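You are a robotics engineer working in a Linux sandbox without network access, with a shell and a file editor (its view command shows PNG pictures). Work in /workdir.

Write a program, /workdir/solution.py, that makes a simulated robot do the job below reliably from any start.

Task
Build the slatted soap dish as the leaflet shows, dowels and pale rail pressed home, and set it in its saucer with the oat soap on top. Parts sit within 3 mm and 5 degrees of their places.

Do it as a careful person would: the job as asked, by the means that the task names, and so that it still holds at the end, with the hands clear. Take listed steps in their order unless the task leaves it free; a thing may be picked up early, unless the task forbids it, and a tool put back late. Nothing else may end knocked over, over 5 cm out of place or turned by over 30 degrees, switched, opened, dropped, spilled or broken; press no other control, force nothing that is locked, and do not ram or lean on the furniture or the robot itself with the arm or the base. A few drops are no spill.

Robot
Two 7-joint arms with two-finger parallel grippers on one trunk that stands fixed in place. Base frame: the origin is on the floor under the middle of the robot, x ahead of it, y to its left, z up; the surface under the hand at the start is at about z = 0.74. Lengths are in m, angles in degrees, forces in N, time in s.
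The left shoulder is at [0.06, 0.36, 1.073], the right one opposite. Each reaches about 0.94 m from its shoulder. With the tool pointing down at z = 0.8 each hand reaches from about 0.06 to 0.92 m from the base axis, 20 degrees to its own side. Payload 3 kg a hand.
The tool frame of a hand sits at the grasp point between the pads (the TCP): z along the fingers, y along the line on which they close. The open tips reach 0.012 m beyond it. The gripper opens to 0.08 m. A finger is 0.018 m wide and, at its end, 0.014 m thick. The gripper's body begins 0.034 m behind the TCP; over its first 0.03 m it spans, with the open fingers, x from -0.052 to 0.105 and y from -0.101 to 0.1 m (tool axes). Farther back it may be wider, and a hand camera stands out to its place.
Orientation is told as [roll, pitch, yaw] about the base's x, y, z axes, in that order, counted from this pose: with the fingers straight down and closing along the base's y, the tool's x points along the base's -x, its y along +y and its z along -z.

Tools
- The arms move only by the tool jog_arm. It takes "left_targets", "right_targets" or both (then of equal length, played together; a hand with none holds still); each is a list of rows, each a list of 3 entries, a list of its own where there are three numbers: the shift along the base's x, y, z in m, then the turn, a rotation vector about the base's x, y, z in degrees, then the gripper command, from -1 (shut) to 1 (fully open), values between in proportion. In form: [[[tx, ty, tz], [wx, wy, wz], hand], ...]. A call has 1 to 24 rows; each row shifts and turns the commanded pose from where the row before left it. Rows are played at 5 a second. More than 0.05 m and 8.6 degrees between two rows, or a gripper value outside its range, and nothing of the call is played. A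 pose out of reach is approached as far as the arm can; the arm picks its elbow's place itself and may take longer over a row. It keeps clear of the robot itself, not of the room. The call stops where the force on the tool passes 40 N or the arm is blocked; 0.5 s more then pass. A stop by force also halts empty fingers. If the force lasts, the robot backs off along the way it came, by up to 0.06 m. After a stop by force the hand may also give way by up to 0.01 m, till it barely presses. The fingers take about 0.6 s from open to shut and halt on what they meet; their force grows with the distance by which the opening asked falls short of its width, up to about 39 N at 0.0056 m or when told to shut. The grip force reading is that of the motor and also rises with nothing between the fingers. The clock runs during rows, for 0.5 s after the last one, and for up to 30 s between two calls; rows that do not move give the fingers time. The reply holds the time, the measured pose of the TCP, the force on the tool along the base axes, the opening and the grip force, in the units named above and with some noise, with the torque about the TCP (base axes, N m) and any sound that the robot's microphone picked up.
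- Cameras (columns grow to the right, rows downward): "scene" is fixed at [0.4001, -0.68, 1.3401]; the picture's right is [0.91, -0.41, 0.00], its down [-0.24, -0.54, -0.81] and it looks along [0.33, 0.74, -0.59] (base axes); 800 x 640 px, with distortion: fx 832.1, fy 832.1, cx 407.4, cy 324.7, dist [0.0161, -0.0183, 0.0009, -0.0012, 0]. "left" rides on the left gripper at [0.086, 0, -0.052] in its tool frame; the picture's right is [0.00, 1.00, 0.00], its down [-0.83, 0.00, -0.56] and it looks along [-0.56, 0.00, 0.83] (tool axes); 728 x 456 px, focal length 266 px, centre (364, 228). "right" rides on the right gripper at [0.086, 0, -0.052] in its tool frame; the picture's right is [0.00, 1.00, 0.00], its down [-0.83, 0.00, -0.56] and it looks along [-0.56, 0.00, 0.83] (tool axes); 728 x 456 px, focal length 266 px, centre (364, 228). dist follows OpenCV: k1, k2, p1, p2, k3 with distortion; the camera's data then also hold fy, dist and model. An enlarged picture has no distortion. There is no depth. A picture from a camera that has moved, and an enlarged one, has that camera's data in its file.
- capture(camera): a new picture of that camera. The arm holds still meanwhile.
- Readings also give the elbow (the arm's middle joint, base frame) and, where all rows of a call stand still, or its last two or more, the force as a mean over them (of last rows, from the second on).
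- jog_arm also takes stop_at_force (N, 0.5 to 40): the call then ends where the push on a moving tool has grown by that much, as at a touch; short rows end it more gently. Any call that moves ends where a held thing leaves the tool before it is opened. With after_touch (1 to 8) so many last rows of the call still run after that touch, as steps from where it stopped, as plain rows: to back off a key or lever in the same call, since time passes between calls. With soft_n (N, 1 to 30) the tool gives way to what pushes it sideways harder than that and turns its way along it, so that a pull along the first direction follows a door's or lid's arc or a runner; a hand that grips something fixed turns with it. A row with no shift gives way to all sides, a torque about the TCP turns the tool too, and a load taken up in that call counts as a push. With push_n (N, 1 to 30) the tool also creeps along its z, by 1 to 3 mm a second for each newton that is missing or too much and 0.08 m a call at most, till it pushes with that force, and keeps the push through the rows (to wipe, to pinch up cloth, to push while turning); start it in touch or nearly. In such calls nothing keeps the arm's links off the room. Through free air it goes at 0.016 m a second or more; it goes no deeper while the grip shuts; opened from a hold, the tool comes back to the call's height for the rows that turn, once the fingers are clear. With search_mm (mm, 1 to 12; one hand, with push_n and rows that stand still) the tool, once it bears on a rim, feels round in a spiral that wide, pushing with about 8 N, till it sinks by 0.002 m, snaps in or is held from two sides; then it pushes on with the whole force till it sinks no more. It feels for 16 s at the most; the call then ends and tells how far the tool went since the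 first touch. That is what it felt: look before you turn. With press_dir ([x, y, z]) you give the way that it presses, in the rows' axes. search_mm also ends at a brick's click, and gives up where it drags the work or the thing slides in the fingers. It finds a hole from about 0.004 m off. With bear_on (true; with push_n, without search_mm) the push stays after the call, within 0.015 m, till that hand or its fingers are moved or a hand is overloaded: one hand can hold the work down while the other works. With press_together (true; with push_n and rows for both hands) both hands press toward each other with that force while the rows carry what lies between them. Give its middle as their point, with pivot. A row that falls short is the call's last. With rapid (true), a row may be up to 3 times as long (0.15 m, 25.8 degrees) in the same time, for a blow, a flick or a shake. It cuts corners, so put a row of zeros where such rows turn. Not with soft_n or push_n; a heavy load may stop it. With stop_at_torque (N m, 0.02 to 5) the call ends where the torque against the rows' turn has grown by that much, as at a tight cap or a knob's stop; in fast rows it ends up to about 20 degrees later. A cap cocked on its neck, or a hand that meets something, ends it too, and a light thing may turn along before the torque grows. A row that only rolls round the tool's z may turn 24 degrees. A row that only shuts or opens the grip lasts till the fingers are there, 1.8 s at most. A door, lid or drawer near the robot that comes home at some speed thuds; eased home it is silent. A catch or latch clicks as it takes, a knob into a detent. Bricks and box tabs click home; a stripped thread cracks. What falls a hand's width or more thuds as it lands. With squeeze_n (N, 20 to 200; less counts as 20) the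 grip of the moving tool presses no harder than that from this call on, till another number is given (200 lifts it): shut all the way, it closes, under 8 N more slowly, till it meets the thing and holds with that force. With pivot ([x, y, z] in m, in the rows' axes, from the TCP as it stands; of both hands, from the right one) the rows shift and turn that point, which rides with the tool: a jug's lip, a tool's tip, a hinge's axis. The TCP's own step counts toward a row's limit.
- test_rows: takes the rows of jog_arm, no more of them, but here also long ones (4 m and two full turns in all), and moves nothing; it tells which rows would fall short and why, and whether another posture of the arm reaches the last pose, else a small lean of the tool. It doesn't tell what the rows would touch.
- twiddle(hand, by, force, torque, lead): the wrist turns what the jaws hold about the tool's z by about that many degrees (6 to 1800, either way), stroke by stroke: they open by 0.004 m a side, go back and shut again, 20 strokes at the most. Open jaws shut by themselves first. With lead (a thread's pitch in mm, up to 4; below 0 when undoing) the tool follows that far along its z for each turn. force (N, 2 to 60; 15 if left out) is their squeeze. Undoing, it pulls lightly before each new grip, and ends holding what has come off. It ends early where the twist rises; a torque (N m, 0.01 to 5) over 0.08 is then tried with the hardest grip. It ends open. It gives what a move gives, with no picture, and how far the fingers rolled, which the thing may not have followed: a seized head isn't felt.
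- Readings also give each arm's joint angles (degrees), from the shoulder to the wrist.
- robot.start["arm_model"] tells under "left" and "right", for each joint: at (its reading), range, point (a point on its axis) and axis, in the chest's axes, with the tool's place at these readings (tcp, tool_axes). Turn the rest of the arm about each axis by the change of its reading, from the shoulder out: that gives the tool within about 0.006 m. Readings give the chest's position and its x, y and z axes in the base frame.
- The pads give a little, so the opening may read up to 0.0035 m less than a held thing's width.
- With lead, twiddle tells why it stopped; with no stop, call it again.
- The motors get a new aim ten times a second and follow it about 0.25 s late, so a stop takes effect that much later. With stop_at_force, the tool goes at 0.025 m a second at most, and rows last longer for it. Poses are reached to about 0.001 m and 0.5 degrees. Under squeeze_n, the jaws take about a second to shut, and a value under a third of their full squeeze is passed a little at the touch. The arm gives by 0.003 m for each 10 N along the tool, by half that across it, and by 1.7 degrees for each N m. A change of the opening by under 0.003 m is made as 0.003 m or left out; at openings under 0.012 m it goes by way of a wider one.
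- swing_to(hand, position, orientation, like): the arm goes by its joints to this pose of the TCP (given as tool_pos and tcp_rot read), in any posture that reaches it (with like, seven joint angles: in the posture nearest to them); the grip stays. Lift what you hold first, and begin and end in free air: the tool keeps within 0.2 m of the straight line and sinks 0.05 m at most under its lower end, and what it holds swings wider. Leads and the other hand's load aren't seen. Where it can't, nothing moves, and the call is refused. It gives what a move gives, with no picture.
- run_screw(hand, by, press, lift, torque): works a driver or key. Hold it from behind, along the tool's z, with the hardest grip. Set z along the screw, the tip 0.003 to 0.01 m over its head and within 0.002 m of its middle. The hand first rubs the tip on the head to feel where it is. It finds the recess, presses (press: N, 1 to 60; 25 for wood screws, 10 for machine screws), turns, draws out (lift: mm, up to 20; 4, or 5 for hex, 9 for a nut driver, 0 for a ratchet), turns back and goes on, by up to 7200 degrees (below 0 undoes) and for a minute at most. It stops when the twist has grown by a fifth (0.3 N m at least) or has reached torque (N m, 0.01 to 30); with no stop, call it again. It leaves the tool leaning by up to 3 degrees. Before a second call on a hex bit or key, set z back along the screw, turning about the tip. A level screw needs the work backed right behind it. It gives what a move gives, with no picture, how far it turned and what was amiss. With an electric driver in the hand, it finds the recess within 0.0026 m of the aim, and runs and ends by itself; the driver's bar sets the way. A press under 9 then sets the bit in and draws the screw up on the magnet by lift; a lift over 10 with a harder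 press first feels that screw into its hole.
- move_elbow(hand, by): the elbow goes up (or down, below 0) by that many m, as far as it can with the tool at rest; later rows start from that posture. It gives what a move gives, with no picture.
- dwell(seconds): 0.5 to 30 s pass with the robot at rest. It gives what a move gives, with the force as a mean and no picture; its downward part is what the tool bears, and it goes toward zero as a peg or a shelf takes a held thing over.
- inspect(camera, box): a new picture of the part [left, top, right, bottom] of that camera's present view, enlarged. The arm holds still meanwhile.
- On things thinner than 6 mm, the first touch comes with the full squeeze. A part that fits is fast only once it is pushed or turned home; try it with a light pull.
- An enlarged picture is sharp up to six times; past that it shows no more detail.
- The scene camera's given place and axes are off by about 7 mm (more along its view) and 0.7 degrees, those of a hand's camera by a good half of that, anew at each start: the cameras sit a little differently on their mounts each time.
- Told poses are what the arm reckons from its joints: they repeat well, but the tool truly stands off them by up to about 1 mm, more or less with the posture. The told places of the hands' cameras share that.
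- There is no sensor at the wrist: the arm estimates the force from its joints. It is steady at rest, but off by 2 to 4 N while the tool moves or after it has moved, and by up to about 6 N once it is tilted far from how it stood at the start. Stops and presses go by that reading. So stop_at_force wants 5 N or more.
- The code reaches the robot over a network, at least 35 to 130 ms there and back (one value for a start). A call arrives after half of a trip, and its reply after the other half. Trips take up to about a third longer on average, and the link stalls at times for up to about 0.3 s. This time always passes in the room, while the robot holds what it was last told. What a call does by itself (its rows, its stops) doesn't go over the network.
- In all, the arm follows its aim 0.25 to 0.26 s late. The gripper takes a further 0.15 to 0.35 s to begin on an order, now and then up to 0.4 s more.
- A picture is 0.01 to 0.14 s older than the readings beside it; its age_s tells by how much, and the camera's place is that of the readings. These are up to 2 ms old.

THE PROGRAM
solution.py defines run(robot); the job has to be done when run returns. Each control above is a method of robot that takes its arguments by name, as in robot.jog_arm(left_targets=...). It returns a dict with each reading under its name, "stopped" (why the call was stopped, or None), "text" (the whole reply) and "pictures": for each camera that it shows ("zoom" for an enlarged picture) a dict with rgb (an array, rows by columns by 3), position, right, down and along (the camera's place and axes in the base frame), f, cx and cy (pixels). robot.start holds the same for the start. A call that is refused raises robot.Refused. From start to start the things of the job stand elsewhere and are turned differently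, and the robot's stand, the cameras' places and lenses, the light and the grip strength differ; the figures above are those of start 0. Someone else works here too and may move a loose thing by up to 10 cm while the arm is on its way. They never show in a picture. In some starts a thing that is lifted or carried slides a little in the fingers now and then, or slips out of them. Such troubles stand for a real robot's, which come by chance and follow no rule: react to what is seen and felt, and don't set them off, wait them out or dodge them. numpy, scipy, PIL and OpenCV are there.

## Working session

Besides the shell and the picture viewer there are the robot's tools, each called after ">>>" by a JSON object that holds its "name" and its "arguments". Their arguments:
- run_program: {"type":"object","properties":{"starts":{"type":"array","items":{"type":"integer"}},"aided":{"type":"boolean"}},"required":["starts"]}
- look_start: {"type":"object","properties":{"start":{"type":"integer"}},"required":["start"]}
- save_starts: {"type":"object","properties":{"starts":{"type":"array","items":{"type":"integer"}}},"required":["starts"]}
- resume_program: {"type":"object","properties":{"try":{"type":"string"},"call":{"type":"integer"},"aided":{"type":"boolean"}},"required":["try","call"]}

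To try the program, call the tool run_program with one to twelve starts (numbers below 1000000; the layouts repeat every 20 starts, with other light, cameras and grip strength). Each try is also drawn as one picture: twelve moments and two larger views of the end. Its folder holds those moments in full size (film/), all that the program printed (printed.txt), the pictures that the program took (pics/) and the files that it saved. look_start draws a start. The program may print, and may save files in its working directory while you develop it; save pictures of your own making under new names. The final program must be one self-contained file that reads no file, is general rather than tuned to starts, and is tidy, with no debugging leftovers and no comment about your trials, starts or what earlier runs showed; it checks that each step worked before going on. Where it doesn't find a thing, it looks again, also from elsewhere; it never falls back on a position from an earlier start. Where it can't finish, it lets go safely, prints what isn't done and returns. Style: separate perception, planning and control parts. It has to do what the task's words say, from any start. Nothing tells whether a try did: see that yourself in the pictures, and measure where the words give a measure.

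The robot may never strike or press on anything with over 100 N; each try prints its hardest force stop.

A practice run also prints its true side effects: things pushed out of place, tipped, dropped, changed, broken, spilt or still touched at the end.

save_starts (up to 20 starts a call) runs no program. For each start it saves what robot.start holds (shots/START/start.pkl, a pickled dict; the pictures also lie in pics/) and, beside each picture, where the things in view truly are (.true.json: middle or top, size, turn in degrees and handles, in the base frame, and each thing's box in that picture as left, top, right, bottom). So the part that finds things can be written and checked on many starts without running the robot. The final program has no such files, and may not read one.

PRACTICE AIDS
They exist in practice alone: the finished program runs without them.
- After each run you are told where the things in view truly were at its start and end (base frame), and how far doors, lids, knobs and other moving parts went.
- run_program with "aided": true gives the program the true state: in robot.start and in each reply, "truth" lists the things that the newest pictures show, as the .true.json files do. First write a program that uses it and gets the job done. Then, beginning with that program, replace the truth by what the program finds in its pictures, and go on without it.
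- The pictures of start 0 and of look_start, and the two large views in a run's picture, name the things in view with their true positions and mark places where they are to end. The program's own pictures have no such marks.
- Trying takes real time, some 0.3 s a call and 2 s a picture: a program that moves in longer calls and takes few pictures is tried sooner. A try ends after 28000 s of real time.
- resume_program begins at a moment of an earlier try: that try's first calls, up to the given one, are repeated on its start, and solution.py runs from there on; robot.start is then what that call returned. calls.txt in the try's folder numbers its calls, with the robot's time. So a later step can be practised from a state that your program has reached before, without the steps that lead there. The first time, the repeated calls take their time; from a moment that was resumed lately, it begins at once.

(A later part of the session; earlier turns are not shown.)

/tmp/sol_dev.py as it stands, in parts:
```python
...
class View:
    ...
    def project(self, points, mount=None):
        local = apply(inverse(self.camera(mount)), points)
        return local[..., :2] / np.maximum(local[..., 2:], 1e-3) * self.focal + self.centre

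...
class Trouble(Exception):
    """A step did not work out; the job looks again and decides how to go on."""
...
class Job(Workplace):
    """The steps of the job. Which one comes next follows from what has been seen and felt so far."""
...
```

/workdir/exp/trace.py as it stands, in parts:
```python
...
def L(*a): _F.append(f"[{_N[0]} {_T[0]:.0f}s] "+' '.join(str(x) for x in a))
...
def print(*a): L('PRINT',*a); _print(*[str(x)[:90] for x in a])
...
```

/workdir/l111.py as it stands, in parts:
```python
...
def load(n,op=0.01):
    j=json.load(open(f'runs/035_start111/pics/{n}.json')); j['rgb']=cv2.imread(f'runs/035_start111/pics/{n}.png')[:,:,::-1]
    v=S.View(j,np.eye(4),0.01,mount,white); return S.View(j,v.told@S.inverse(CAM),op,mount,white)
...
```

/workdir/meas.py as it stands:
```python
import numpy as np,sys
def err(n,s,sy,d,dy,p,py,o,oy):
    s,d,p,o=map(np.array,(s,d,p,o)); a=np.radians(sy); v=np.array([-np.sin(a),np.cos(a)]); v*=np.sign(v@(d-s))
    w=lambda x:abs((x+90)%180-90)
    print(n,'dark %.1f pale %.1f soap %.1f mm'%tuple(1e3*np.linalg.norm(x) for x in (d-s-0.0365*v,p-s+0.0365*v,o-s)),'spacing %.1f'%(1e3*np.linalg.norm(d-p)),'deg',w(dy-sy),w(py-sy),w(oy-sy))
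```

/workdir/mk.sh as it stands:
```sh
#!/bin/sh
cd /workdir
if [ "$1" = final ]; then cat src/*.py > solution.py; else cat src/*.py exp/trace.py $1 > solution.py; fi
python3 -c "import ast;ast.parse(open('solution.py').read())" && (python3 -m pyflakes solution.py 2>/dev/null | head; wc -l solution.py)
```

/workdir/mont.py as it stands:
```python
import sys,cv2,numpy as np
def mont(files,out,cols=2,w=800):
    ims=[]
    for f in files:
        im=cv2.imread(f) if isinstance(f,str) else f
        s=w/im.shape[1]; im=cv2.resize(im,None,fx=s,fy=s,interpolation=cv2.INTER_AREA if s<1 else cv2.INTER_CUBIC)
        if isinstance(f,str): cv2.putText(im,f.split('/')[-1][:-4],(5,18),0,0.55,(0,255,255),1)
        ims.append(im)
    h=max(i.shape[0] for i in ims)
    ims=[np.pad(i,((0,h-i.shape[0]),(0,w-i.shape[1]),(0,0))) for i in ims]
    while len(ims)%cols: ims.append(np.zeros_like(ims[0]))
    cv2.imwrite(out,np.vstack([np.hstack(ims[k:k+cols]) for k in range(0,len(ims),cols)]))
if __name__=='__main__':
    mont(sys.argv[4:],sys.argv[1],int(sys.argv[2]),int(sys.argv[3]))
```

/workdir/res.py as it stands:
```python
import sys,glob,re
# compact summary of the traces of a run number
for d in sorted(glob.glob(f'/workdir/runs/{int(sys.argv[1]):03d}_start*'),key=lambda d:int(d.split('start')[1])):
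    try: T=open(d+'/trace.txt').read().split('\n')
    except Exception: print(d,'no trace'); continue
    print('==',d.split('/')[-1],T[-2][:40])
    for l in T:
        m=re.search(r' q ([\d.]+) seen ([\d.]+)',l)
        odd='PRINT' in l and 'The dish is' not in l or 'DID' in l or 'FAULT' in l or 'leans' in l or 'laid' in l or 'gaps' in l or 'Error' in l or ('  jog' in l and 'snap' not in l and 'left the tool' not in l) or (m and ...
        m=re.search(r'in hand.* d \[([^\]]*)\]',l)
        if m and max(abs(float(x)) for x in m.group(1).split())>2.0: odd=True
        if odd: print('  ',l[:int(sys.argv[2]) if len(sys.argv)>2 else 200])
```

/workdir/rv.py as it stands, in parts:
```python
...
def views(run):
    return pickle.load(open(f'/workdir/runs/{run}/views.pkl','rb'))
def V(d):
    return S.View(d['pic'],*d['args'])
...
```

```bash
cd /workdir && cat src/c_find.py
```

```text
# ======================================================================================
# Perception: finding the parts, the leaflet and the clutter on the table
# ======================================================================================

CELL = 0.002
MAP = np.mgrid[0.26:0.90:CELL, -0.62:0.46:CELL].transpose(1, 2, 0)


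def at_height(cells, height):
    return np.dstack([cells, np.full(cells.shape[:2], TABLE + height)])


def seen_at(view, image, points):
    """The image's values where a grid of points appears in the view; NaN where it is not seen."""
    pixels = view.project(points)
    return np.where(view.inside(pixels) & (sample(view.blind, pixels) == 0), sample(image, pixels), np.nan)


def mean_of_seen(layers):
    return (np.nansum(layers, axis=0) / np.maximum(np.isfinite(layers).sum(axis=0), 1)).astype(np.float32)


def footprints(views, colour, heights):
    """How well each cell of the map shows the colour at all of these heights."""
    return mean_of_seen([np.min([seen_at(view, view.likeness(colour), at_height(MAP, height))
                                 for height in heights], axis=0) for view in views])


def find_table(views):
    """For each cell of the map, how far it lies inside the table's near and left edges."""
    plain = footprints(views, "table", [0.0]) > 0.5
    near = int(np.argmax(plain[:, :int(0.7 / CELL)].mean(axis=1) > 0.5))
    left = np.flatnonzero(plain[near:near + int(0.08 / CELL)].mean(axis=0) > 0.6).max(initial=0)
    return np.minimum(MAP[..., 0] - MAP[near, 0, 0], MAP[0, left, 1] - MAP[..., 1])


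def rectangles(image, length, width, allowed):
    """The best few places (score, x, y, yaw) for a bright rectangle with a dark band around it."""
    band = 0.010
    span = int(np.hypot(length / 2 + band, width / 2 + band) / CELL) + 1
    x, y = np.mgrid[-span:span + 1, -span:span + 1] * CELL
    best, best_yaw = np.full(image.shape, -1.0, np.float32), np.zeros(image.shape)
    for yaw in range(-90, 90, 4):
        c, s = np.cos(np.radians(yaw)), np.sin(np.radians(yaw))
        outside = np.maximum(np.abs(c * x + s * y) - length / 2, np.abs(c * y - s * x) - width / 2)
        inner, ring = outside < -0.001, (outside > 0.003) & (outside < band)
        score = cv2.filter2D(image, -1, (inner / inner.sum() - ring / ring.sum()).astype(np.float32))
        best_yaw[score > best] = yaw
        best = np.maximum(best, score)
    best[~allowed] = -1.0
    for _ in range(3):
        cell = np.unravel_index(best.argmax(), best.shape)
        yield float(best[cell]), *MAP[cell], best_yaw[cell]
        best[np.linalg.norm(MAP - MAP[cell], axis=-1) < length / 2] = -1.0


def candidates(views, colour, size, table, floor=0.0):
    """Rough poses at which a box of this colour and size may lie, the likeliest first."""
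    image = footprints(views, colour, (floor + 0.15 * size[2], floor + size[2])) * (table > 0)
    allowed = (table > 0.005) & (MAP[..., 1] > MAP[0, 0, 1] + 0.1)
    return [shift(x, y, TABLE + floor + size[2] / 2) @ turn(z=yaw)
            for score, x, y, yaw in rectangles(image, size[0], size[1], allowed) if score > 0.2]


def resting_ways(thing):
    """How a thing may rest: the size of its box as it stands, and its poses in that box."""
    if thing.name == "dowel":
        width = 2 * DOWEL_RADIUS
        return [((DOWEL_LENGTH, width, width), [turn(y=-90)]), ((width, width, DOWEL_LENGTH), [np.eye(4)])]
    ways = [(SIZES[thing.name], HALF_TURNS if thing.fitted else HALF_TURNS[:1])]
    if "pale rail" in thing.fitted:
        ways.append((RAIL[[0, 2, 1]], [turn(x=90), turn(x=-90)]))
    return ways


def slid(pose, values):
    """The pose shifted along the table and turned about the vertical."""
    return nudged(pose, [values[0], values[1], 0.0, 0.0, 0.0, values[2]])


def locate(views, thing, guess, others, slack=0.003, may_tilt=False):
    """Fit a thing that rests near the guessed pose. Gives its pose and the fit."""
    def pose(values):
        return nudged(slid(guess, values), [0, 0, *values[3:6], 0]) if may_tilt else slid(guess, values)

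    fit = fit_outlines(views, lambda values, view: thing.pieces(pose(values)),
                       [slack, slack, 700 * slack] + may_tilt * [slack, 8.0, 8.0],
                       [1.5 * slack] + may_tilt * [slack, 0.003] + [0.002, 0.001], others)
    return pose(fit.values), fit


def search(views, thing, table, others, likely=()):
    """Look for a thing at the likely poses, on the table and on top of other things. Gives its pose, or None."""
    def taken(pose):
        core = apply(pose, SOLIDS[thing.name].skin / 2)
        return any(solid.gap(apply(inverse(own), core)).min() < -0.002 for solid, own in others
                   if SOLIDS["saucer"] not in (solid, SOLIDS[thing.name]))

    found, score = None, 0.45
    slack = 0.01 if thing.name == "block" else 0.005     # the block's shadow is as grey as the block
    for floor in (0.0,) if thing.name in ("saucer", "block") else (0.0, 0.004, 0.013, 0.024):
        may_tilt = floor > 0
        guesses = list(likely) if floor < 0.01 else []
        for size, ways in resting_ways(thing):
            guesses += [pose @ way for pose in candidates(views, SOLIDS[thing.name].colour, size, table, floor)
                        for way in ways]
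        for guess in guesses:
            pose, fit = locate(views, thing, guess, others, slack, may_tilt)
            level = laid_down(thing, pose)
            pose = level if np.abs(thing.skin(level) - thing.skin(pose)).max() < 0.003 else pose
            value = fit.quality * min(1.0, fit.seen.sum()) - 0.08 * may_tilt
            if value > score and not taken(pose):
                found, score = pose, value
        if score > 0.72:
            break
    return found


def locate_in_hand(view, thing, held, others):
    """Fit a held thing, which may have slid or tipped between the fingers. Gives its pose in the tool."""
    def attempt(guess, prior, reach):
        def pose(values):
            return shift(*values[:3]) @ turn(*values[3:6]) @ guess

        fit = fit_outlines([view], lambda values, _: thing.pieces(view.tool @ pose(values)), prior,
                           (reach, 0.0012, 0.0007), others)
        return pose(fit.values), fit

    firm = attempt(held, [0.0008, 0.0008, 0.0003, 0.1, 0.4, 0.3], 0.003)
    if firm[1].quality > 0.93:
        if abs(firm[1].values[4]) < 0.8:
            return firm
        tipped = attempt(held, [0.0004, 0.0008, 0.002, 0.1, 4.0, 0.3], 0.005)   # the firm fit takes a tip for a shift
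        return tipped if tipped[1].quality > 0.93 else firm
    loose = max((attempt(turn(y=tip) @ shift(z=sag) @ held, [0.001, 0.001, 0.004, 0.2, 4.0, 0.3], 0.005)
                 for sag in (0, 0.007, 0.014) for tip in (0, -8, 8, -16, 16)), key=lambda result: result[1].quality)
    margin = 0.06 if loose[1].quality > 0.85 else 0.25
    return loose if loose[1].quality > firm[1].quality + margin else firm


def calibrate(views, things, shift_spread, turn_spread):
    """Fit how the camera sits on its hand, together with the poses of the things in its views."""
    start = views[0].mount.copy()

    def poses(values):
        return [slid(thing.pose, values[6 + 3 * index:]) for index, thing in enumerate(things)]

    fit = fit_outlines(views, lambda values, _: [(SOLIDS[t.name], pose) for t, pose in zip(things, poses(values))],
                       [shift_spread] * 3 + [turn_spread] * 3 + [0.004, 0.004, 2.0] * len(things),
                       (max(2 * shift_spread, 0.005), 0.004, 0.002, 0.001), mount=lambda values: start + values[:6])
    for view in views:
        view.mount = start + fit.values[:6]
    return fit


def dowels_in_block(views, block):
    """The dowels that stand in the block's slots."""
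    standing = [Thing("dowel", block.pose @ slot_seat(slot)) for slot in range(len(BLOCK_SLOTS))]
    found = []
    for dowel in standing:
        others = block.pieces() + [other.pieces()[0] for other in standing if other is not dowel]
        pose, fit = locate(views, dowel, dowel.pose, others, 0.0015)
        if fit.quality > 0.35:
            found.append(Thing("dowel", pose))
    return found


def hole_offset(view, frame):
    """How far along the dark rail its open holes lie from where they are expected, seen from its open end."""
    offsets = np.arange(-0.004, 0.004, 0.0001)
    rims = np.array([[x - HOLE_RIM, y, RAIL[2] / 2] for hole, x in enumerate(HOLES) if hole not in frame.fitted
                     for y in (-0.001, 0.0, 0.001)])
    shades = seen_at(view, view.rgb[..., 0], apply(frame.pose, rims[:, None] + np.outer(offsets, [1, 0, 0])))
    shade = mean_of_seen(shades[np.isfinite(shades).all(axis=1)])
    fall = -ndimage.gaussian_filter1d(shade, 3, order=1)
    return offsets[fall.argmax()] if fall.max() > 0.02 * shade.max() else 0.0


def dowel_leans(view, frame, others):
    """For each dowel of the frame, how far its top stands off along and across the rail."""
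    def model(values, _):
        return [(SOLIDS["dowel"], frame.pose @ shift(x + values[3 * hole]) @ turn(*values[3 * hole + 1:][:2])
                 @ shift(z=RAIL_SPACING / 2)) for hole, x in enumerate(HOLES)]

    fit = fit_outlines([view], model, [0.0005, 1.5, 1.5] * len(HOLES), (0.005, 0.002, 0.001),
                       frame.pieces()[:1] + others)
    tops = np.array([place(inverse(frame.pose) @ pose @ shift(z=DOWEL_LENGTH / 2))
                     for _, pose in model(fit.values, view)])
    return tops[:, :2] - np.outer(HOLES, [1, 0]), fit


def pale_gaps(view, frame, others):
    """How far the pale rail stands proud of its seat over the first and the last dowel."""
    solid, seat = frame.fitted["pale rail"]

    def model(values, _):
        return [(solid, frame.pose @ seat @ shift(values[0], 0, values[1]) @ turn(y=values[2]))]

    fit = fit_outlines([view], model, [0.001, 0.004, 3.0], (0.008, 0.003, 0.001), frame.pieces()[:-1] + others)
    return fit.values[1] - np.radians(fit.values[2]) * HOLES[[0, -1]], fit


def leaflet_points(foot, yaw, lean, across, up):
    """A grid on the leaning leaflet whose lower edge crosses y = 0 at x = foot."""
    grid = np.stack(np.meshgrid(up, across, [0.0], indexing="ij"), axis=-1)[:, :, 0]
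    return apply(shift(foot, 0, TABLE) @ turn(z=yaw) @ turn(y=-lean), grid)


def find_leaflet(views, known):
    """The foot and the yaw of the plane on which the views agree about the leaflet's teal drawings."""
    inks = [cv2.GaussianBlur(view.likeness("teal") * (1 - view.silhouette(known, 2)), (0, 0), 1.5) for view in views]

    def agreement(guess):
        points = leaflet_points(*guess, np.arange(-0.45, 0.35, 0.008), np.arange(0.03, 0.30, 0.008))
        layers = np.array([seen_at(view, ink, points) for view, ink in zip(views, inks)])
        count, mean = np.isfinite(layers).sum(axis=0), mean_of_seen(layers)
        return float((mean ** 3 * (count > 1)).sum())

    rough = np.array(max(itertools.product(np.arange(0.64, 0.95, 0.015), range(-15, 16, 5), [55.0]), key=agreement))
    simplex = np.vstack([rough, rough + np.diag([0.01, 3.0, 3.0])])
    return minimize(lambda guess: -agreement(guess), rough, method="Nelder-Mead",
                    options={"initial_simplex": simplex, "maxfev": 120}).x


def before_leaflet(foot, yaw):
    """For each cell of the map, how far it lies in front of the leaflet's foot."""
    return ([foot, 0] - MAP) @ turn(z=yaw)[:2, 0]


def find_clutter(views, known, table):
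    """Points on whatever else stands on the table, taken to rise steeply from its footprint's edge."""
    bare = mean_of_seen([seen_at(view, np.maximum(view.likeness("table"), view.silhouette(known, 2)),
                                 at_height(MAP, 0.004)) for view in views])
    covered = ndimage.binary_opening((bare < 0.3) & (table > 0.008), iterations=2)
    inset = ndimage.distance_transform_edt(ndimage.binary_fill_holes(covered))[::2, ::2] * CELL
    tops = TABLE + np.minimum(0.025 + 3.5 * inset, 0.08)
    return np.column_stack([MAP[::2, ::2][inset > 0], tops[inset > 0]])
```

```bash
cd /workdir && cat src/b_view.py; cat rv.py
```

```text
# ======================================================================================
# Perception: pictures, outline fits and the calibration of the hand cameras
# ======================================================================================

# Colour as log ratios to the table's colour: red/green, blue/green and brightness; then spreads.
COLOURS = {
    "dark": ((0.30, -0.21, -1.15), (0.11, 0.11, 0.45)),
    "pale": ((0.14, -0.31, -0.20), (0.05, 0.09, 0.35)),
    "soap": ((0.32, -0.35, -0.25), (0.09, 0.11, 0.30)),
    "dowel": ((0.30, -0.47, -0.65), (0.08, 0.13, 0.40)),
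    "teal": ((-0.31, 0.02, -0.30), (0.07, 0.06, 0.40)),
    "grey": ((-0.02, 0.04, -1.15), (0.07, 0.08, 0.30)),
    "table": ((0.00, 0.00, -0.05), (0.05, 0.06, 0.25)),
}
ALIKE = [{"dowel", "soap"}]     # colours between which no edge can be trusted
STRESS_TINT = np.array([[0.5, 4.0, 0.0], [0.5, -4.0, -4.0], [0.5, 0.0, 4.0]], np.float32)


def finger_pieces(tool, opening):
    """Both fingers as (solid, pose) pairs."""
    return [(solid, tool @ turn(z=side) @ shift(y=opening / 2)) for side in (0, 180) for solid in FINGER]


class View:
    """A picture, the pose of its camera and the fingers that stand in front of it."""

    def __init__(self, picture, tool, opening, mount, white=None):
        axes = np.column_stack([picture[key] for key in ("right", "down", "along")])
        self.told = shift(*picture["position"])
        self.told[:3, :3] = Rotation.from_matrix(axes).as_matrix()
        self.focal = float(picture["f"])
        self.centre = np.array([picture["cx"], picture["cy"]]) - 0.5
        self.rgb = cv2.GaussianBlur(np.asarray(picture["rgb"], np.float32), (0, 0), 0.7) + 2.0
        self.tool, self.opening, self.mount = tool, opening, mount
        self.fingers = finger_pieces(tool, opening)
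        self.blind = self.silhouette(self.fingers, int(0.06 * self.focal)).astype(np.float32)
        self.white = self._table_colour(white)
        self._likeness = {}

    def camera(self, mount=None):
        mount = self.mount if mount is None else mount
        return self.told @ shift(*mount[:3]) @ turn(*mount[3:])

    def project(self, points, mount=None):
        local = apply(inverse(self.camera(mount)), points)
        return local[..., :2] / np.maximum(local[..., 2:], 1e-3) * self.focal + self.centre

    def rays(self, pixels):
        flat = (np.asarray(pixels, float) - self.centre) / self.focal
        rays = np.column_stack([flat, np.ones(len(flat))]) @ self.camera()[:3, :3].T
        return rays / np.linalg.norm(rays, axis=1, keepdims=True)

    def inside(self, pixels, border=1.0):
        """Which pixels lie in the picture and above the gripper's body at its lower edge."""
        rows, columns = self.rgb.shape[:2]
        lowest = min(rows - 1, self.centre[1] + 0.77 * self.focal)
        u, v = pixels[..., 0], pixels[..., 1]
        return (u >= border) & (u <= columns - 1 - border) & (v >= border) & (v <= lowest - border)

    def silhouette(self, pieces, margin):
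        """A mask of the pixels that the pieces cover, grown by the margin in pixels."""
        mask = np.zeros(self.rgb.shape[:2], np.uint8)
        for solid, pose in pieces:
            corners = apply(pose, solid.corners)
            if apply(inverse(self.camera()), corners)[:, 2].min() > 0.005:
                hull = cv2.convexHull(np.clip(self.project(corners), -2e4, 2e4).astype(np.float32))
                cv2.fillConvexPoly(mask, np.round(hull).astype(np.int32), 1)
        return cv2.dilate(mask, np.ones((2 * margin + 1, 2 * margin + 1), np.uint8))

    def _table_colour(self, known):
        """The colour of the bare table, taken from the bright and nearly grey pixels."""
        pixels = self.rgb[::4, ::4][self.blind[::4, ::4] == 0]
        tint = np.log(pixels[:, [0, 2]] / pixels[:, [1]])
        middle, reach = (np.array([0.03, -0.07]), 0.2) if known is None else (
            np.log(known[[0, 2]] / known[1]), 0.08)
        plain = (np.linalg.norm(tint - middle, axis=1) < reach) & (
            pixels[:, 1] > 0.55 * np.percentile(pixels[:, 1], 95))
        if plain.mean() < 0.1 and known is not None:
            return known
        return np.median(pixels[plain] if plain.any() else pixels, axis=0)

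    def tones(self, rgb):
        logs = np.log(rgb / self.white)
        return np.stack([logs[..., 0] - logs[..., 1], logs[..., 2] - logs[..., 1], logs[..., 1]], axis=-1)

    def likeness(self, colour):
        """For each pixel, from 0 to 1, how well it matches that colour and no other much better."""
        if not self._likeness:
            tones = self.tones(self.rgb)
            misfits = {name: (((tones - np.float32(mean)) / np.float32(spread)) ** 2).sum(axis=-1)
                       for name, (mean, spread) in COLOURS.items()}
            costs = {name: misfits[name] + 2 * float(np.log(spread).sum()) for name, (_, spread) in COLOURS.items()}
            least = np.min(list(costs.values()), axis=0)
            self._likeness = {name: np.clip((14 - misfits[name]) / 8, 0, 1)
                              * np.clip((7 + least - costs[name]) / 4, 0, 1) for name in COLOURS}
        return self._likeness[colour]


def sample(image, pixels):
    """The image's values at a two-dimensional array of (column, row) places."""
    pixels = np.clip(pixels, -10, 1e4).astype(np.float32)
    return cv2.remap(image, pixels[..., 0], pixels[..., 1], cv2.INTER_LINEAR, borderMode=cv2.BORDER_REPLICATE)


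def outline(view, solid, pose, count=140):
    """Points on a solid's outline as seen in the view (own frame), with their outward normals."""
    corners = apply(pose, solid.corners)
    if apply(inverse(view.camera()), corners)[:, 2].min() < 0.01:
        return np.zeros((0, 3)), np.zeros((0, 2))
    pixels = view.project(corners)
    ring = ConvexHull(pixels).vertices
    following = np.roll(ring, -1)
    sides = pixels[following] - pixels[ring]
    lengths = np.linalg.norm(sides, axis=1)
    shares = np.sqrt(lengths) * np.minimum(1.0, lengths / 2.0)
    ends = np.cumsum(shares)
    marks = (np.arange(count) + 0.5) / count * ends[-1]
    side = np.searchsorted(ends, marks)
    along = (0.1 + 0.8 * (1 - (ends[side] - marks) / shares[side]))[:, None]
    points = solid.corners[ring[side]] * (1 - along) + solid.corners[following[side]] * along
    return points, np.column_stack([sides[side, 1], -sides[side, 0]]) / lengths[side, None]


def in_sight(view, points, colour, others):
    """Which outline points are neither hidden nor seen against something of a like colour."""
    eye = place(view.camera())
    free = view.inside(view.project(points), 3.0)
    for solid, pose in view.fingers + others:
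        back = inverse(pose)
        own_eye, own_points = apply(back, eye), apply(back, points)
        alike = solid.colour == colour or {solid.colour, colour} in ALIKE
        if alike:
            own_points = own_eye + 5 * (own_points - own_eye)
        if alike or solid.colour is None:
            free &= ~solid.hides(own_eye, own_points, 0.0012)
        else:
            toward = (own_eye - own_points) / np.linalg.norm(own_eye - own_points, axis=1, keepdims=True)
            free &= ~solid.hides(own_eye, own_points + 0.004 * toward, 0.0006)
    return free


def find_edges(view, pixels, normals, reach, colour):
    """Offsets along the normals at which the colour ends, and which of them are clear edges."""
    steps = np.arange(-np.ceil(reach) - 4, np.ceil(reach) + 4.1, 0.5)
    grid = pixels[:, None] + steps[None, :, None] * normals[:, None]
    tangents = np.column_stack([-normals[:, 1], normals[:, 0]])[:, None]
    profile = np.mean([sample(view.rgb, grid + k * tangents) for k in (-1.2, 0.0, 1.2)], axis=0)
    mean, spread = COLOURS[colour]
    misfit = np.linalg.norm((view.tones(profile) - mean) / spread, axis=-1)
    within, beyond = np.roll(misfit, 5, axis=1), np.roll(misfit, -5, axis=1)
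    ending = np.clip((5.0 - within) / 2.5, 0, 1) * np.clip((beyond - within) / 2.5, 0, 1)
    slope = ndimage.gaussian_filter1d(profile / view.white, 1.0, axis=1, order=1) @ STRESS_TINT
    change = np.linalg.norm(slope, axis=-1) / (profile / view.white).mean(axis=(1, 2))[:, None]
    peak = (change >= np.roll(change, 1, axis=1)) & (change >= np.roll(change, -1, axis=1))
    score = ending * np.sqrt(change) * peak * (np.abs(steps) <= reach)
    best = (score * (1 - 0.4 * np.abs(steps) / reach)).argmax(axis=1).clip(1, len(steps) - 2)
    rows = np.arange(len(pixels))
    before, at, after = (change[rows, best + k] for k in (-1, 0, 1))
    offsets = steps[best] + 0.25 * (before - after) / np.minimum(before - 2 * at + after, -1e-9)
    clear = (score[rows, best] > 0) & (ending[rows, best] > 0.2) & (at > 0.008)
    return offsets, clear & view.inside(pixels + offsets[:, None] * normals, 2.0)


@dataclass
class Fit:
    """Fitted values, and for each piece how much of its outline was in sight and what share of that matched."""
    values: np.ndarray
    support: np.ndarray
    seen: np.ndarray

    @property
    def quality(self):
        return float((self.support * self.seen).sum() / max(self.seen.sum(), 1e-9))


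def fit_outlines(views, model, prior, reaches, others=(), mount=lambda values: None):
    """Find the values for which model(values, view), a list of (solid, pose), matches the views.

    The values start at zero and are held there by the prior, a spread for each. Edges are sought
    within each of the reaches in turn. With mount, the camera's seat is taken from the values too.
    One more value is fitted along with them: the pixels by which blur swells all outlines.
    """
    prior = np.append(prior, 0.5)
    values = np.zeros(len(prior))

    def gather(reach):
        terms = []
        for view in views:
            if mount(values) is not None:
                view.mount = mount(values)
            pieces = model(values, view)
            for index, (solid, pose) in enumerate(pieces):
                points, normals = outline(view, solid, pose)
                if len(points):
                    rest = pieces[:index] + pieces[index + 1:] + list(others)
                    free = in_sight(view, apply(pose, points), solid.colour, rest)
                    points, normals = points[free], normals[free]
                if len(points):
                    world = apply(pose, points)
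                    size = apply(inverse(view.camera()), world)[:, 2].mean() / view.focal
                    pixels = view.project(world)
                    offsets, clear = find_edges(view, pixels, normals, max(reach / size, 2.0), solid.colour)
                    targets = pixels + offsets[:, None] * normals
                    noise = np.hypot(0.25, 0.00008 / size)
                    terms.append((view, index, points[clear], normals[clear], targets[clear], noise, len(points)))
        return terms

    def misses(guess, terms):
        poses = {id(view): model(guess, view) for view in views}
        return [(((view.project(apply(poses[id(view)][index][1], points), mount(guess)) - targets) * normals)
                 .sum(axis=1) + guess[-1]) / noise for view, index, points, normals, targets, noise, _ in terms]

    terms = []
    for reach in reaches:
        terms = gather(reach)
        if not terms:
            break
        width = max(1.5, reach / 0.0006)

        def residuals(scaled):
            errors = np.concatenate(misses(scaled * prior, terms))
            robust = np.sign(errors) * width * np.sqrt(np.log1p((errors / width) ** 2))
            return np.concatenate([robust / 3.0, scaled])

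        values = least_squares(residuals, values / prior, x_scale="jac", max_nfev=12).x * prior
    good, seen = np.zeros((2, len(model(values, views[0]))))
    for term, errors in zip(terms, misses(values, terms)):
        good[term[1]] += np.count_nonzero(np.abs(errors) < 3.0)
        seen[term[1]] += term[6]
    return Fit(values[:-1], good / np.maximum(seen, 1), seen / 140)
import pickle,sys,numpy as np,cv2,dev
from mont import mont
S=dev.load()
def views(run):
    return pickle.load(open(f'/workdir/runs/{run}/views.pkl','rb'))
def V(d):
    return S.View(d['pic'],*d['args'])
def tr(d,*names):
    for t in d['truth'] or []:
        if any(n in t['name'] for n in names): print('   ',t['name'],t.get('middle'),{k:v for k,v in t.items() if k not in('name','middle','boxes','box','size')})
def show(run,idx,out='v/a.png',cols=2,w=700):
    vs=views(run); mont([np.asarray(vs[i]['pic']['rgb'])[:,:,::-1].copy() for i in idx],out,cols,w)
```

```bash
cd /workdir && cat > t16.py <<'EOF'
from rv import *
vs=views('046_start12')
for i,d in enumerate(vs):
    if 100<d['n']<130: print(i,d['n'],np.round(d['args'][0][:3,3],3))
ims=[]
for i in range(21,25):
    v=V(vs[i]); im=np.asarray(vs[i]['pic']['rgb'])[:,:,::-1].copy()
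    for p,c in (([0.6432,-0.508,0.745],(0,0,255)),([0.5239,0.1798,0.778],(0,255,0))):
        u=v.project(np.array([p]))[0]; cv2.circle(im,(int(u[0]),int(u[1])),14,c,1)
    ims.append(im)
mont(ims,'v/a.png',2,728)
EOF
python3 t16.py
```

```text
21 107 [ 0.42 -0.17  1.06]
22 110 [ 0.4  -0.42  1.06]
23 112 [ 0.55  -0.41   1.041]
24 114 [ 0.6  -0.29  1.04]
25 119 [ 0.42 -0.02  1.06]
26 122 [0.4  0.23 1.06]
27 124 [0.55 0.22 1.04]
28 126 [0.6  0.1  1.04]
```

View /workdir/v/a.png

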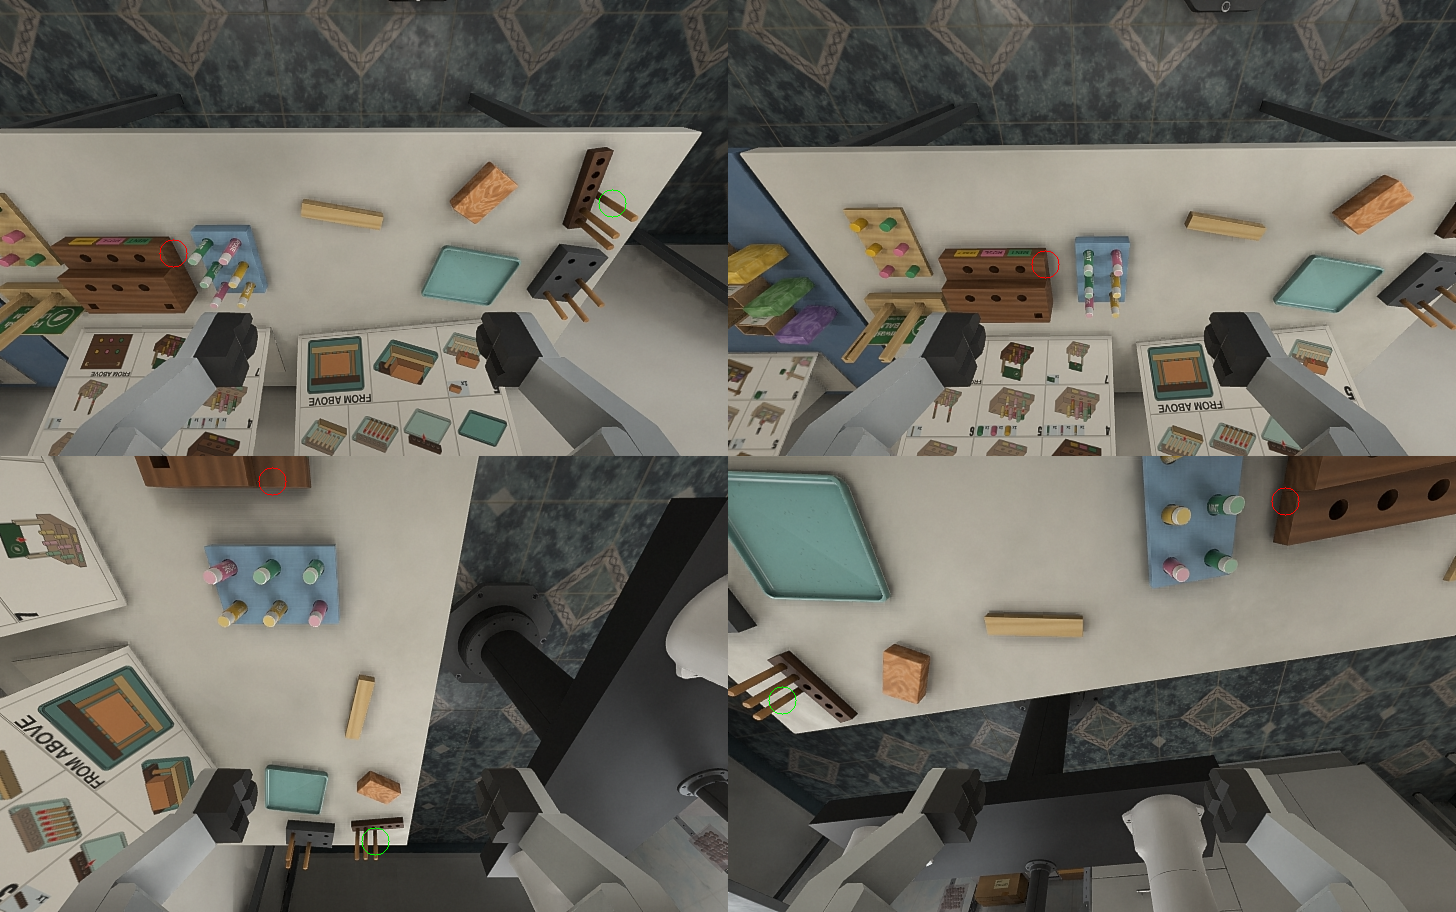

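```bash
cd /workdir && cat > exp/fault4.py <<'EOF'

# ---- fault injection: the first set-down of the soap on the dish is called off
_bring=Job.bring; _ONCE=[]
def _fbring(j,hand,target,*a,**k):
    r=_bring(j,hand,target,*a,**k)
    if hand.load.name=='soap' and not _ONCE:
        _ONCE.append(1); L('FAULT soap'); raise Trouble('FAULT soap')
    return r
Job.bring=_fbring
EOF
./mk.sh exp/fault4.py
```

```text
1844 solution.py
```

>>> {"name": "run_program", "arguments": {"starts": [111,6,10,3], "aided": true}}

```text
start 111: the program ran to its end; ended at 739 s after 417 calls; force stops 0; side effects: none; picture: runs/047_start111/film.png
truly, at the start (base frame, m): drip saucer middle [0.719, 0.14, 0.746], turned 177.0 degrees; dark rail middle [0.54, 0.172, 0.747], turned -104.0 degrees; oat soap middle [0.747, -0.139, 0.753], turned 66.0 degrees; slat dowel middle [0.657, 0.319, 0.783], turned 73.0 degrees; slat dowel middle [0.646, 0.28, 0.783], turned 73.0 degrees; slat dowel middle [0.696, 0.307, 0.783], turned 73.0 degrees; slat dowel middle [0.684, 0.269, 0.783], turned 73.0 degrees; slat dowel middle [0.734, 0.295, 0.783], turned 73.0 degrees; slat dowel middle [0.722, 0.257, 0.783], turned 73.0 degrees; pale rail middle [0.636, -0.079, 0.747], turned -140.0 degrees; dowel block middle [0.69, 0.288, 0.752], turned -107.0 degrees; rose lip balm middle [0.605, -0.282, 0.776], turned -125.0 degrees; honey lip balm middle [0.655, -0.282, 0.776], turned -25.0 degrees; mint lip balm middle [0.605, -0.328, 0.776], turned -75.0 degrees
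truly, at the end (base frame, m): drip saucer middle [0.719, 0.14, 0.746], turned 177.0 degrees; dark rail middle [0.721, 0.176, 0.758], turned 177.0 degrees; oat soap middle [0.72, 0.139, 0.775], turned 176.0 degrees; slat dowel middle [0.709, 0.14, 0.757], turned -3.0 degrees; slat dowel middle [0.671, 0.143, 0.758], turned -3.0 degrees; slat dowel middle [0.749, 0.138, 0.757], turned -3.0 degrees; slat dowel middle [0.69, 0.142, 0.757], turned -3.0 degrees; slat dowel middle [0.768, 0.137, 0.757], turned -3.0 degrees; slat dowel middle [0.729, 0.139, 0.757], turned -3.0 degrees; pale rail middle [0.717, 0.103, 0.758], turned 177.0 degrees; mint lip balm middle [0.605, -0.328, 0.776], turned -75.0 degrees; cap board middle [0.595, -0.665, 0.746], turned -90.0 degrees; rose lip balm middle [0.605, -0.282, 0.776], turned -125.0 degrees; display stand middle [0.675, -0.49, 0.766], turned -90.0 degrees; mint lip balm middle [0.655, -0.328, 0.776], turned -150.0 degrees
lay the soap on the dish: the soap slipped out of the left hand
lay the soap on the dish: FAULT soap
The dish is built and lies in its saucer with the soap.

start 6: the program ran to its end; ended at 568 s after 384 calls; force stops 0; side effects: none; picture: runs/047_start6/film.png
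truly, at the start (base frame, m): drip saucer middle [0.447, -0.187, 0.746], turned -100.0 degrees; dark rail middle [0.434, 0.216, 0.747], turned 58.0 degrees; oat soap middle [0.654, -0.067, 0.753], turned -66.0 degrees; slat dowel middle [0.585, 0.198, 0.783], turned 72.0 degrees; slat dowel middle [0.573, 0.159, 0.783], turned 72.0 degrees; slat dowel middle [0.623, 0.186, 0.783], turned 72.0 degrees; slat dowel middle [0.611, 0.147, 0.783], turned 72.0 degrees; slat dowel middle [0.661, 0.173, 0.783], turned 72.0 degrees; slat dowel middle [0.649, 0.135, 0.783], turned 72.0 degrees; pale rail middle [0.496, 0.052, 0.747], turned -148.0 degrees; rose lip balm middle [0.505, -0.332, 0.776], turned -125.0 degrees; dowel block middle [0.617, 0.166, 0.752], turned -108.0 degrees; honey lip balm middle [0.555, -0.332, 0.776], turned -25.0 degrees; honey lip balm middle [0.605, -0.332, 0.776], turned -100.0 degrees; mint lip balm middle [0.505, -0.378, 0.776], turned -75.0 degrees; mint lip balm middle [0.555, -0.378, 0.776], turned -150.0 degrees
truly, at the end (base frame, m): drip saucer middle [0.447, -0.187, 0.746], turned -100.0 degrees; dark rail middle [0.484, -0.193, 0.758], turned -100.0 degrees; oat soap middle [0.447, -0.186, 0.775], turned -99.0 degrees; slat dowel middle [0.453, -0.158, 0.757], turned -99.0 degrees; slat dowel middle [0.456, -0.139, 0.758], turned -99.0 degrees; slat dowel middle [0.446, -0.196, 0.757], turned -99.0 degrees; slat dowel middle [0.45, -0.177, 0.757], turned -100.0 degrees; slat dowel middle [0.44, -0.235, 0.757], turned -100.0 degrees; slat dowel middle [0.443, -0.216, 0.757], turned -100.0 degrees; pale rail middle [0.412, -0.181, 0.758], turned 80.0 degrees; mint lip balm middle [0.505, -0.378, 0.776], turned -75.0 degrees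; rose lip balm middle [0.505, -0.332, 0.776], turned -125.0 degrees; mint lip balm middle [0.555, -0.378, 0.776], turned -150.0 degrees; display stand middle [0.575, -0.54, 0.766], turned -90.0 degrees; honey lip balm middle [0.555, -0.332, 0.776], turned -25.0 degrees; rose lip balm middle [0.605, -0.378, 0.776], turned -50.0 degrees
lay the soap on the dish: FAULT soap
The dish is built and lies in its saucer with the soap.

start 10: the program ran to its end; ended at 590 s after 390 calls; force stops 0; side effects: none; picture: runs/047_start10/film.png
truly, at the start (base frame, m): drip saucer middle [0.648, -0.227, 0.746], turned 9.0 degrees; dark rail middle [0.508, -0.015, 0.747], turned 35.0 degrees; oat soap middle [0.462, -0.199, 0.753], turned 160.0 degrees; slat dowel middle [0.535, 0.175, 0.783], turned 84.0 degrees; slat dowel middle [0.531, 0.135, 0.783], turned 84.0 degrees; slat dowel middle [0.575, 0.171, 0.783], turned 84.0 degrees; slat dowel middle [0.571, 0.131, 0.783], turned 84.0 degrees; slat dowel middle [0.615, 0.167, 0.783], turned 84.0 degrees; slat dowel middle [0.611, 0.127, 0.783], turned 84.0 degrees; pale rail middle [0.678, -0.059, 0.747], turned 1.0 degrees; rose lip balm middle [0.555, -0.382, 0.776], turned -125.0 degrees; honey lip balm middle [0.605, -0.382, 0.776], turned -25.0 degrees; mint lip balm middle [0.555, -0.428, 0.776], turned -75.0 degrees; dowel block middle [0.573, 0.151, 0.752], turned -96.0 degrees; mint lip balm middle [0.605, -0.428, 0.776], turned -150.0 degrees; honey lip balm middle [0.655, -0.382, 0.776], turned -100.0 degrees
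truly, at the end (base frame, m): drip saucer middle [0.648, -0.227, 0.746], turned 9.0 degrees; dark rail middle [0.642, -0.189, 0.757], turned 9.0 degrees; oat soap middle [0.649, -0.226, 0.775], turned -171.0 degrees; slat dowel middle [0.658, -0.224, 0.757], turned 8.0 degrees; slat dowel middle [0.6, -0.233, 0.757], turned 9.0 degrees; slat dowel middle [0.677, -0.221, 0.757], turned 8.0 degrees; slat dowel middle [0.619, -0.23, 0.757], turned 8.0 degrees; slat dowel middle [0.696, -0.218, 0.757], turned 9.0 degrees; slat dowel middle [0.638, -0.227, 0.757], turned 9.0 degrees; pale rail middle [0.653, -0.262, 0.757], turned 9.0 degrees; mint lip balm middle [0.555, -0.428, 0.776], turned -75.0 degrees; rose lip balm middle [0.555, -0.382, 0.776], turned -125.0 degrees; mint lip balm middle [0.605, -0.428, 0.776], turned -150.0 degrees; honey lip balm middle [0.605, -0.382, 0.776], turned -25.0 degrees; pouring block middle [0.605, -0.405, 0.75], turned -90.0 degrees; display stand middle [0.625, -0.59, 0.766], turned -90.0 degrees
lay the soap on the dish: FAULT soap
The dish is built and lies in its saucer with the soap.

start 3: the program ran to its end; ended at 586 s after 390 calls; force stops 0; side effects: none; picture: runs/047_start3/film.png
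truly, at the start (base frame, m): drip saucer middle [0.676, -0.01, 0.746], turned -92.0 degrees; dark rail middle [0.541, 0.035, 0.747], turned -131.0 degrees; oat soap middle [0.691, -0.275, 0.753], turned -103.0 degrees; slat dowel middle [0.569, 0.242, 0.783], turned 68.0 degrees; slat dowel middle [0.554, 0.205, 0.783], turned 68.0 degrees; slat dowel middle [0.606, 0.227, 0.783], turned 68.0 degrees; slat dowel middle [0.591, 0.19, 0.783], turned 68.0 degrees; slat dowel middle [0.644, 0.212, 0.783], turned 68.0 degrees; slat dowel middle [0.628, 0.175, 0.783], turned 68.0 degrees; pale rail middle [0.558, -0.216, 0.747], turned -14.0 degrees; dowel block middle [0.599, 0.208, 0.752], turned -112.0 degrees; honey lip balm middle [0.605, -0.382, 0.776], turned -25.0 degrees; honey lip balm middle [0.655, -0.382, 0.776], turned -100.0 degrees; rose lip balm middle [0.555, -0.382, 0.776], turned -125.0 degrees; mint lip balm middle [0.605, -0.428, 0.776], turned -150.0 degrees; rose lip balm middle [0.655, -0.428, 0.776], turned -50.0 degrees
truly, at the end (base frame, m): drip saucer middle [0.676, -0.01, 0.746], turned -92.0 degrees; dark rail middle [0.714, -0.011, 0.758], turned 88.0 degrees; oat soap middle [0.677, -0.009, 0.775], turned -92.0 degrees; slat dowel middle [0.676, -0.059, 0.757], turned -92.0 degrees; slat dowel middle [0.678, 0.0, 0.757], turned -92.0 degrees; slat dowel middle [0.677, -0.02, 0.757], turned -92.0 degrees; slat dowel middle [0.679, 0.039, 0.757], turned -92.0 degrees; slat dowel middle [0.676, -0.039, 0.757], turned -92.0 degrees; slat dowel middle [0.679, 0.019, 0.757], turned -92.0 degrees; pale rail middle [0.641, -0.008, 0.758], turned -92.0 degrees; mint lip balm middle [0.555, -0.428, 0.776], turned -75.0 degrees; rose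 lip balm middle [0.555, -0.382, 0.776], turned -125.0 degrees; mint lip balm middle [0.605, -0.428, 0.776], turned -150.0 degrees; honey lip balm middle [0.605, -0.382, 0.776], turned -25.0 degrees; pouring block middle [0.605, -0.405, 0.75], turned -90.0 degrees; display stand middle [0.625, -0.59, 0.766], turned -90.0 degrees
lay the soap on the dish: FAULT soap
The dish is built and lies in its saucer with the soap.
```

```bash
cd /workdir && python3 res.py 47 160; cat > m47.py <<'EOF'
from meas import err
err('46/111',(0.719,0.14),177,(0.721,0.176),177,(0.717,0.103),177,(0.718,0.141),177)
err('46/4',(0.683,-0.033),-78,(0.719,-0.026),101,(0.647,-0.04),101,(0.684,-0.032),101)
err('46/9',(0.567,-0.049),-97,(0.604,-0.054),-97,(0.531,-0.045),-97,(0.568,-0.048),83)
err('46/17',(0.596,-0.099),-92,(0.632,-0.099),-92,(0.559,-0.096),88,(0.596,-0.098),-92)
err('46/12',(0.7,0.025),-102,(0.736,0.017),-102,(0.664,0.032),78,(0.699,0.024),78)
err('46/6',(0.447,-0.187),-100,(0.483,-0.193),-100,(0.411,-0.181),80,(0.447,-0.187),-100)
err('47/111',(0.719,0.14),177,(0.721,0.176),177,(0.717,0.103),177,(0.72,0.139),176)
err('47/6',(0.447,-0.187),-100,(0.484,-0.193),-100,(0.412,-0.181),80,(0.447,-0.186),-99)
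err('47/10',(0.648,-0.227),9,(0.642,-0.189),9,(0.653,-0.262),9,(0.649,-0.226),-171)
err('47/3',(0.676,-0.01),-92,(0.714,-0.011),88,(0.641,-0.008),-92,(0.677,-0.009),-92)
EOF
python3 m47.py
```

```text
== 047_start3 [390 586s] cpu 31.530807713
   [225 321s]   leans [ 0.3  0.1  0.2 -0.  -0.6 -0.1] [ 0.1 -0.3  0.4 -0.3  0.  -0.1] [1. 1. 1. 1. 1. 1.]
   [269 387s]   gaps [ 0.2 -0.2] 0.99
   [289 424s]   DID hand_over []
   [313 456s]   laid [0.0011 0.3988] [ 0.2666 11.0439]
   [328 479s]   DID drag_clear ['soap']
   [328 479s]   DID make_room ['soap']
   [328 479s]   DID move_aside ['soap']
   [346 506s] FAULT soap
   [346 506s] PRINT lay the soap on the dish: FAULT soap
   [358 529s]   DID look_again []
   [362 543s]   laid [0.0009 0.447 ] [ 0.6439 87.6267]
   [368 556s]   in hand soap v 55 [-0.2  0.5 15.6] d [-0.3 -0.   3.8 -0.   0.6 -0. ] q 1.0 seen 0.62
   [385 576s]   laid [0.0012 0.3637] [0.0005 0.4725]
== 047_start6 [384 568s] cpu 34.048807249999996
   [209 306s]   leans [ 0.4  0.5  0.1 -0.  -0.1 -0.2] [-0.1  0.1 -0.2 -0.1  0.  -0.1] [1. 1. 1. 1. 1. 1.]
   [243 352s]   gaps [-0.2  0.1] 0.99
   [264 391s]   DID hand_over []
   [270 403s]   locate saucer v 41 [ 0.4477 -0.1876  0.7465] 80.6 d [ 0.5 -0.1  0.2] q 0.57 seen 0.71
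   [289 424s]   laid [0.0019 0.1402] [ 0.2392 32.9145]
   [319 460s]   laid [0.001  0.0781] [ 0.24   33.0214]
   [339 487s] FAULT soap
   [339 487s] PRINT lay the soap on the dish: FAULT soap
   [351 510s]   DID look_again []
   [356 526s]   laid [0.0005 0.0508] [ 0.4351 80.3433]
   [362 540s]   in hand soap v 55 [ 0.4 -0.6 18.7] d [ 0.3 -0.1  7.3 -0.   0.3 -0. ] q 1.0 seen 0.61
   [381 561s]   laid [0.0008 0.136 ] [0.0011 0.5907]
== 047_start10 [390 590s] cpu 34.913787764
   [217 312s]   leans [ 0.1  0.  -0.  -0.3 -0.1 -0.2] [0.3 0.1 0.2 0.3 0.3 0.1] [1. 1. 1. 1. 1. 1.]
   [251 359s]   gaps [-0.   0.1] 0.99
   [274 406s]   DID hand_over []
   [300 449s]   laid [0.0015 0.0047] [ 0.1895 28.4469]
   [321 478s] FAULT soap
   [321 478s] PRINT lay the soap on the dish: FAULT soap
   [334 501s]   DID look_again []
   [350 537s]   DID put_away []
   [355 543s]   laid [0.0015 0.0227] [0.2708 8.6386]
   [387 584s]   laid [0.0015 0.119 ] [0.0008 0.0114]
== 047_start111 [417 739s] cpu 108.814632789
   [203 313s]   leans [ 0.   0.2  0.   0.5 -0.   0.1] [ 0.   0.1 -0.1  0.3 -0.3  0. ] [1. 1. 1. 1. 1. 1.]
   [241 373s]   gaps [-0.1  0.2] 0.99
   [260 411s]   DID hand_over []
   [264 420s]   in hand dark rail v 40 [-0.5  0.4 23.1] d [-0.1  0.5  4.1 -0.5 -0.4 -0.1] q 0.93 seen 3.16
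   [286 449s]   laid [0.0006 0.0272] [ 0.2804 68.792 ]
   [308 487s]   DID move_aside ['soap']
   [320 511s] PRINT lay the soap on the dish: the soap slipped out of the left hand
   [331 533s]   DID look_again []
   [337 577s]   laid [0.0006 0.0652] [ 0.2636 70.4551]
   [354 607s] FAULT soap
   [354 607s] PRINT lay the soap on the dish: FAULT soap
   [366 629s]   DID look_again []
   [381 686s]   DID put_away []
   [386 693s]   laid [0.0006 0.0584] [0.2606 3.122 ]
   [414 732s]   laid [0.0005 0.0175] [0.0006 1.0077]
46/111 dark 0.5 pale 0.6 soap 1.4 mm spacing 73.1 deg 0 0 0
46/4 dark 0.7 pale 0.7 soap 1.4 mm spacing 73.3 deg 1 1 1
46/9 dark 0.9 pale 0.5 soap 1.4 mm spacing 73.6 deg 0 0 0
46/17 dark 1.4 pale 1.8 soap 1.0 mm spacing 73.1 deg 0 0 0
46/12 dark 0.5 pale 0.7 soap 1.4 mm spacing 73.5 deg 0 0 0
46/6 dark 0.3 pale 0.3 soap 0.0 mm spacing 73.0 deg 0 0 0
47/111 dark 0.5 pale 0.6 soap 1.4 mm spacing 73.1 deg 0 0 1
47/6 dark 1.1 pale 1.0 soap 1.0 mm spacing 73.0 deg 0 0 1
47/10 dark 2.0 pale 1.3 soap 1.4 mm spacing 73.8 deg 0 0 0
47/3 dark 1.5 pale 1.6 soap 1.4 mm spacing 73.1 deg 0 0 0
```

```bash
cd /workdir && ./mk.sh final && awk 'length>120' solution.py | wc -l && python3 -m pyflakes solution.py; cp solution.py final_v5.py; rm -rf src_v5; cp -r src src_v5; md5sum solution.py; grep -n "open(\|truth\|pickle" solution.py | grep -v "hand.open\|\.open(" ; sed -n 1,60p solution.py
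```

```text
1775 solution.py
0
52b52241348b74608e3dba4e8eb83f95  solution.py
1045:    def open(self, opening):
"""Build the slatted soap dish, set it in its saucer and lay the soap on top.

The dish is built upright on the table: six dowels go into the dark rail and the pale rail is
pressed on. One hand lifts it, the other takes it over, lays it flat in the saucer, and the soap
follows. The file has five parts: geometry, perception, planning, control and the job itself.
Lengths are in metres, angles in degrees, forces in newtons; a pose is a 4 x 4 matrix.
"""
import itertools
from collections import Counter
from dataclasses import dataclass

import cv2
import numpy as np
from scipy import ndimage
from scipy.optimize import least_squares, minimize
from scipy.spatial import ConvexHull, QhullError, cKDTree
from scipy.spatial.transform import Rotation

# ======================================================================================
# Geometry: poses, the kit and the hand
# ======================================================================================

TABLE = 0.74
RAIL = np.array([0.127, 0.025, 0.015])      # x along the row of holes, z along the holes
SOAP = np.array([0.080, 0.050, 0.026])
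SAUCER = np.array([0.148, 0.126, 0.013])
BLOCK = np.array([0.116, 0.076, 0.024])
SIZES = {"dark rail": RAIL, "pale rail": RAIL, "soap": SOAP, "saucer": SAUCER, "block": BLOCK}
DOWEL_RADIUS, DOWEL_LENGTH = 0.005, 0.076
HOLES = (np.arange(6) - 2.5) * 0.0195       # along a rail, from its middle
HOLE_DEPTH = 0.009
HOLE_RIM = 0.0056                           # radius at the rail's face
HOLE_MOUTH = 0.0073                         # a part that stands prouder than this is not yet in
RAIL_SPACING = DOWEL_LENGTH - 2 * HOLE_DEPTH + RAIL[2]    # middle to middle, pressed home
BLOCK_SLOTS = [(x, y) for x in (-0.04, 0.0, 0.04) for y in (-0.02, 0.02)]
SLOT_FLOOR = 0.005
SAUCER_FLOOR = 0.0045
FINGERTIP = 0.012                           # how far the tips reach beyond the TCP
FINGERS_DOWN = np.diag([-1.0, 1.0, -1.0, 1.0])


def shift(x=0.0, y=0.0, z=0.0):
    pose = np.eye(4)
    pose[:3, 3] = x, y, z
    return pose


def turn(x=0.0, y=0.0, z=0.0):
    """The pose turned by this rotation vector."""
    pose = np.eye(4)
    pose[:3, :3] = Rotation.from_rotvec([x, y, z], degrees=True).as_matrix()
    return pose


def down(x, y, z, yaw):
    """A tool pose with the fingers straight down; at yaw 0 its camera looks away from the robot."""
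    return shift(x, y, z) @ turn(z=yaw) @ FINGERS_DOWN
def inverse(pose):
python3.13: No module named pyflakes
```

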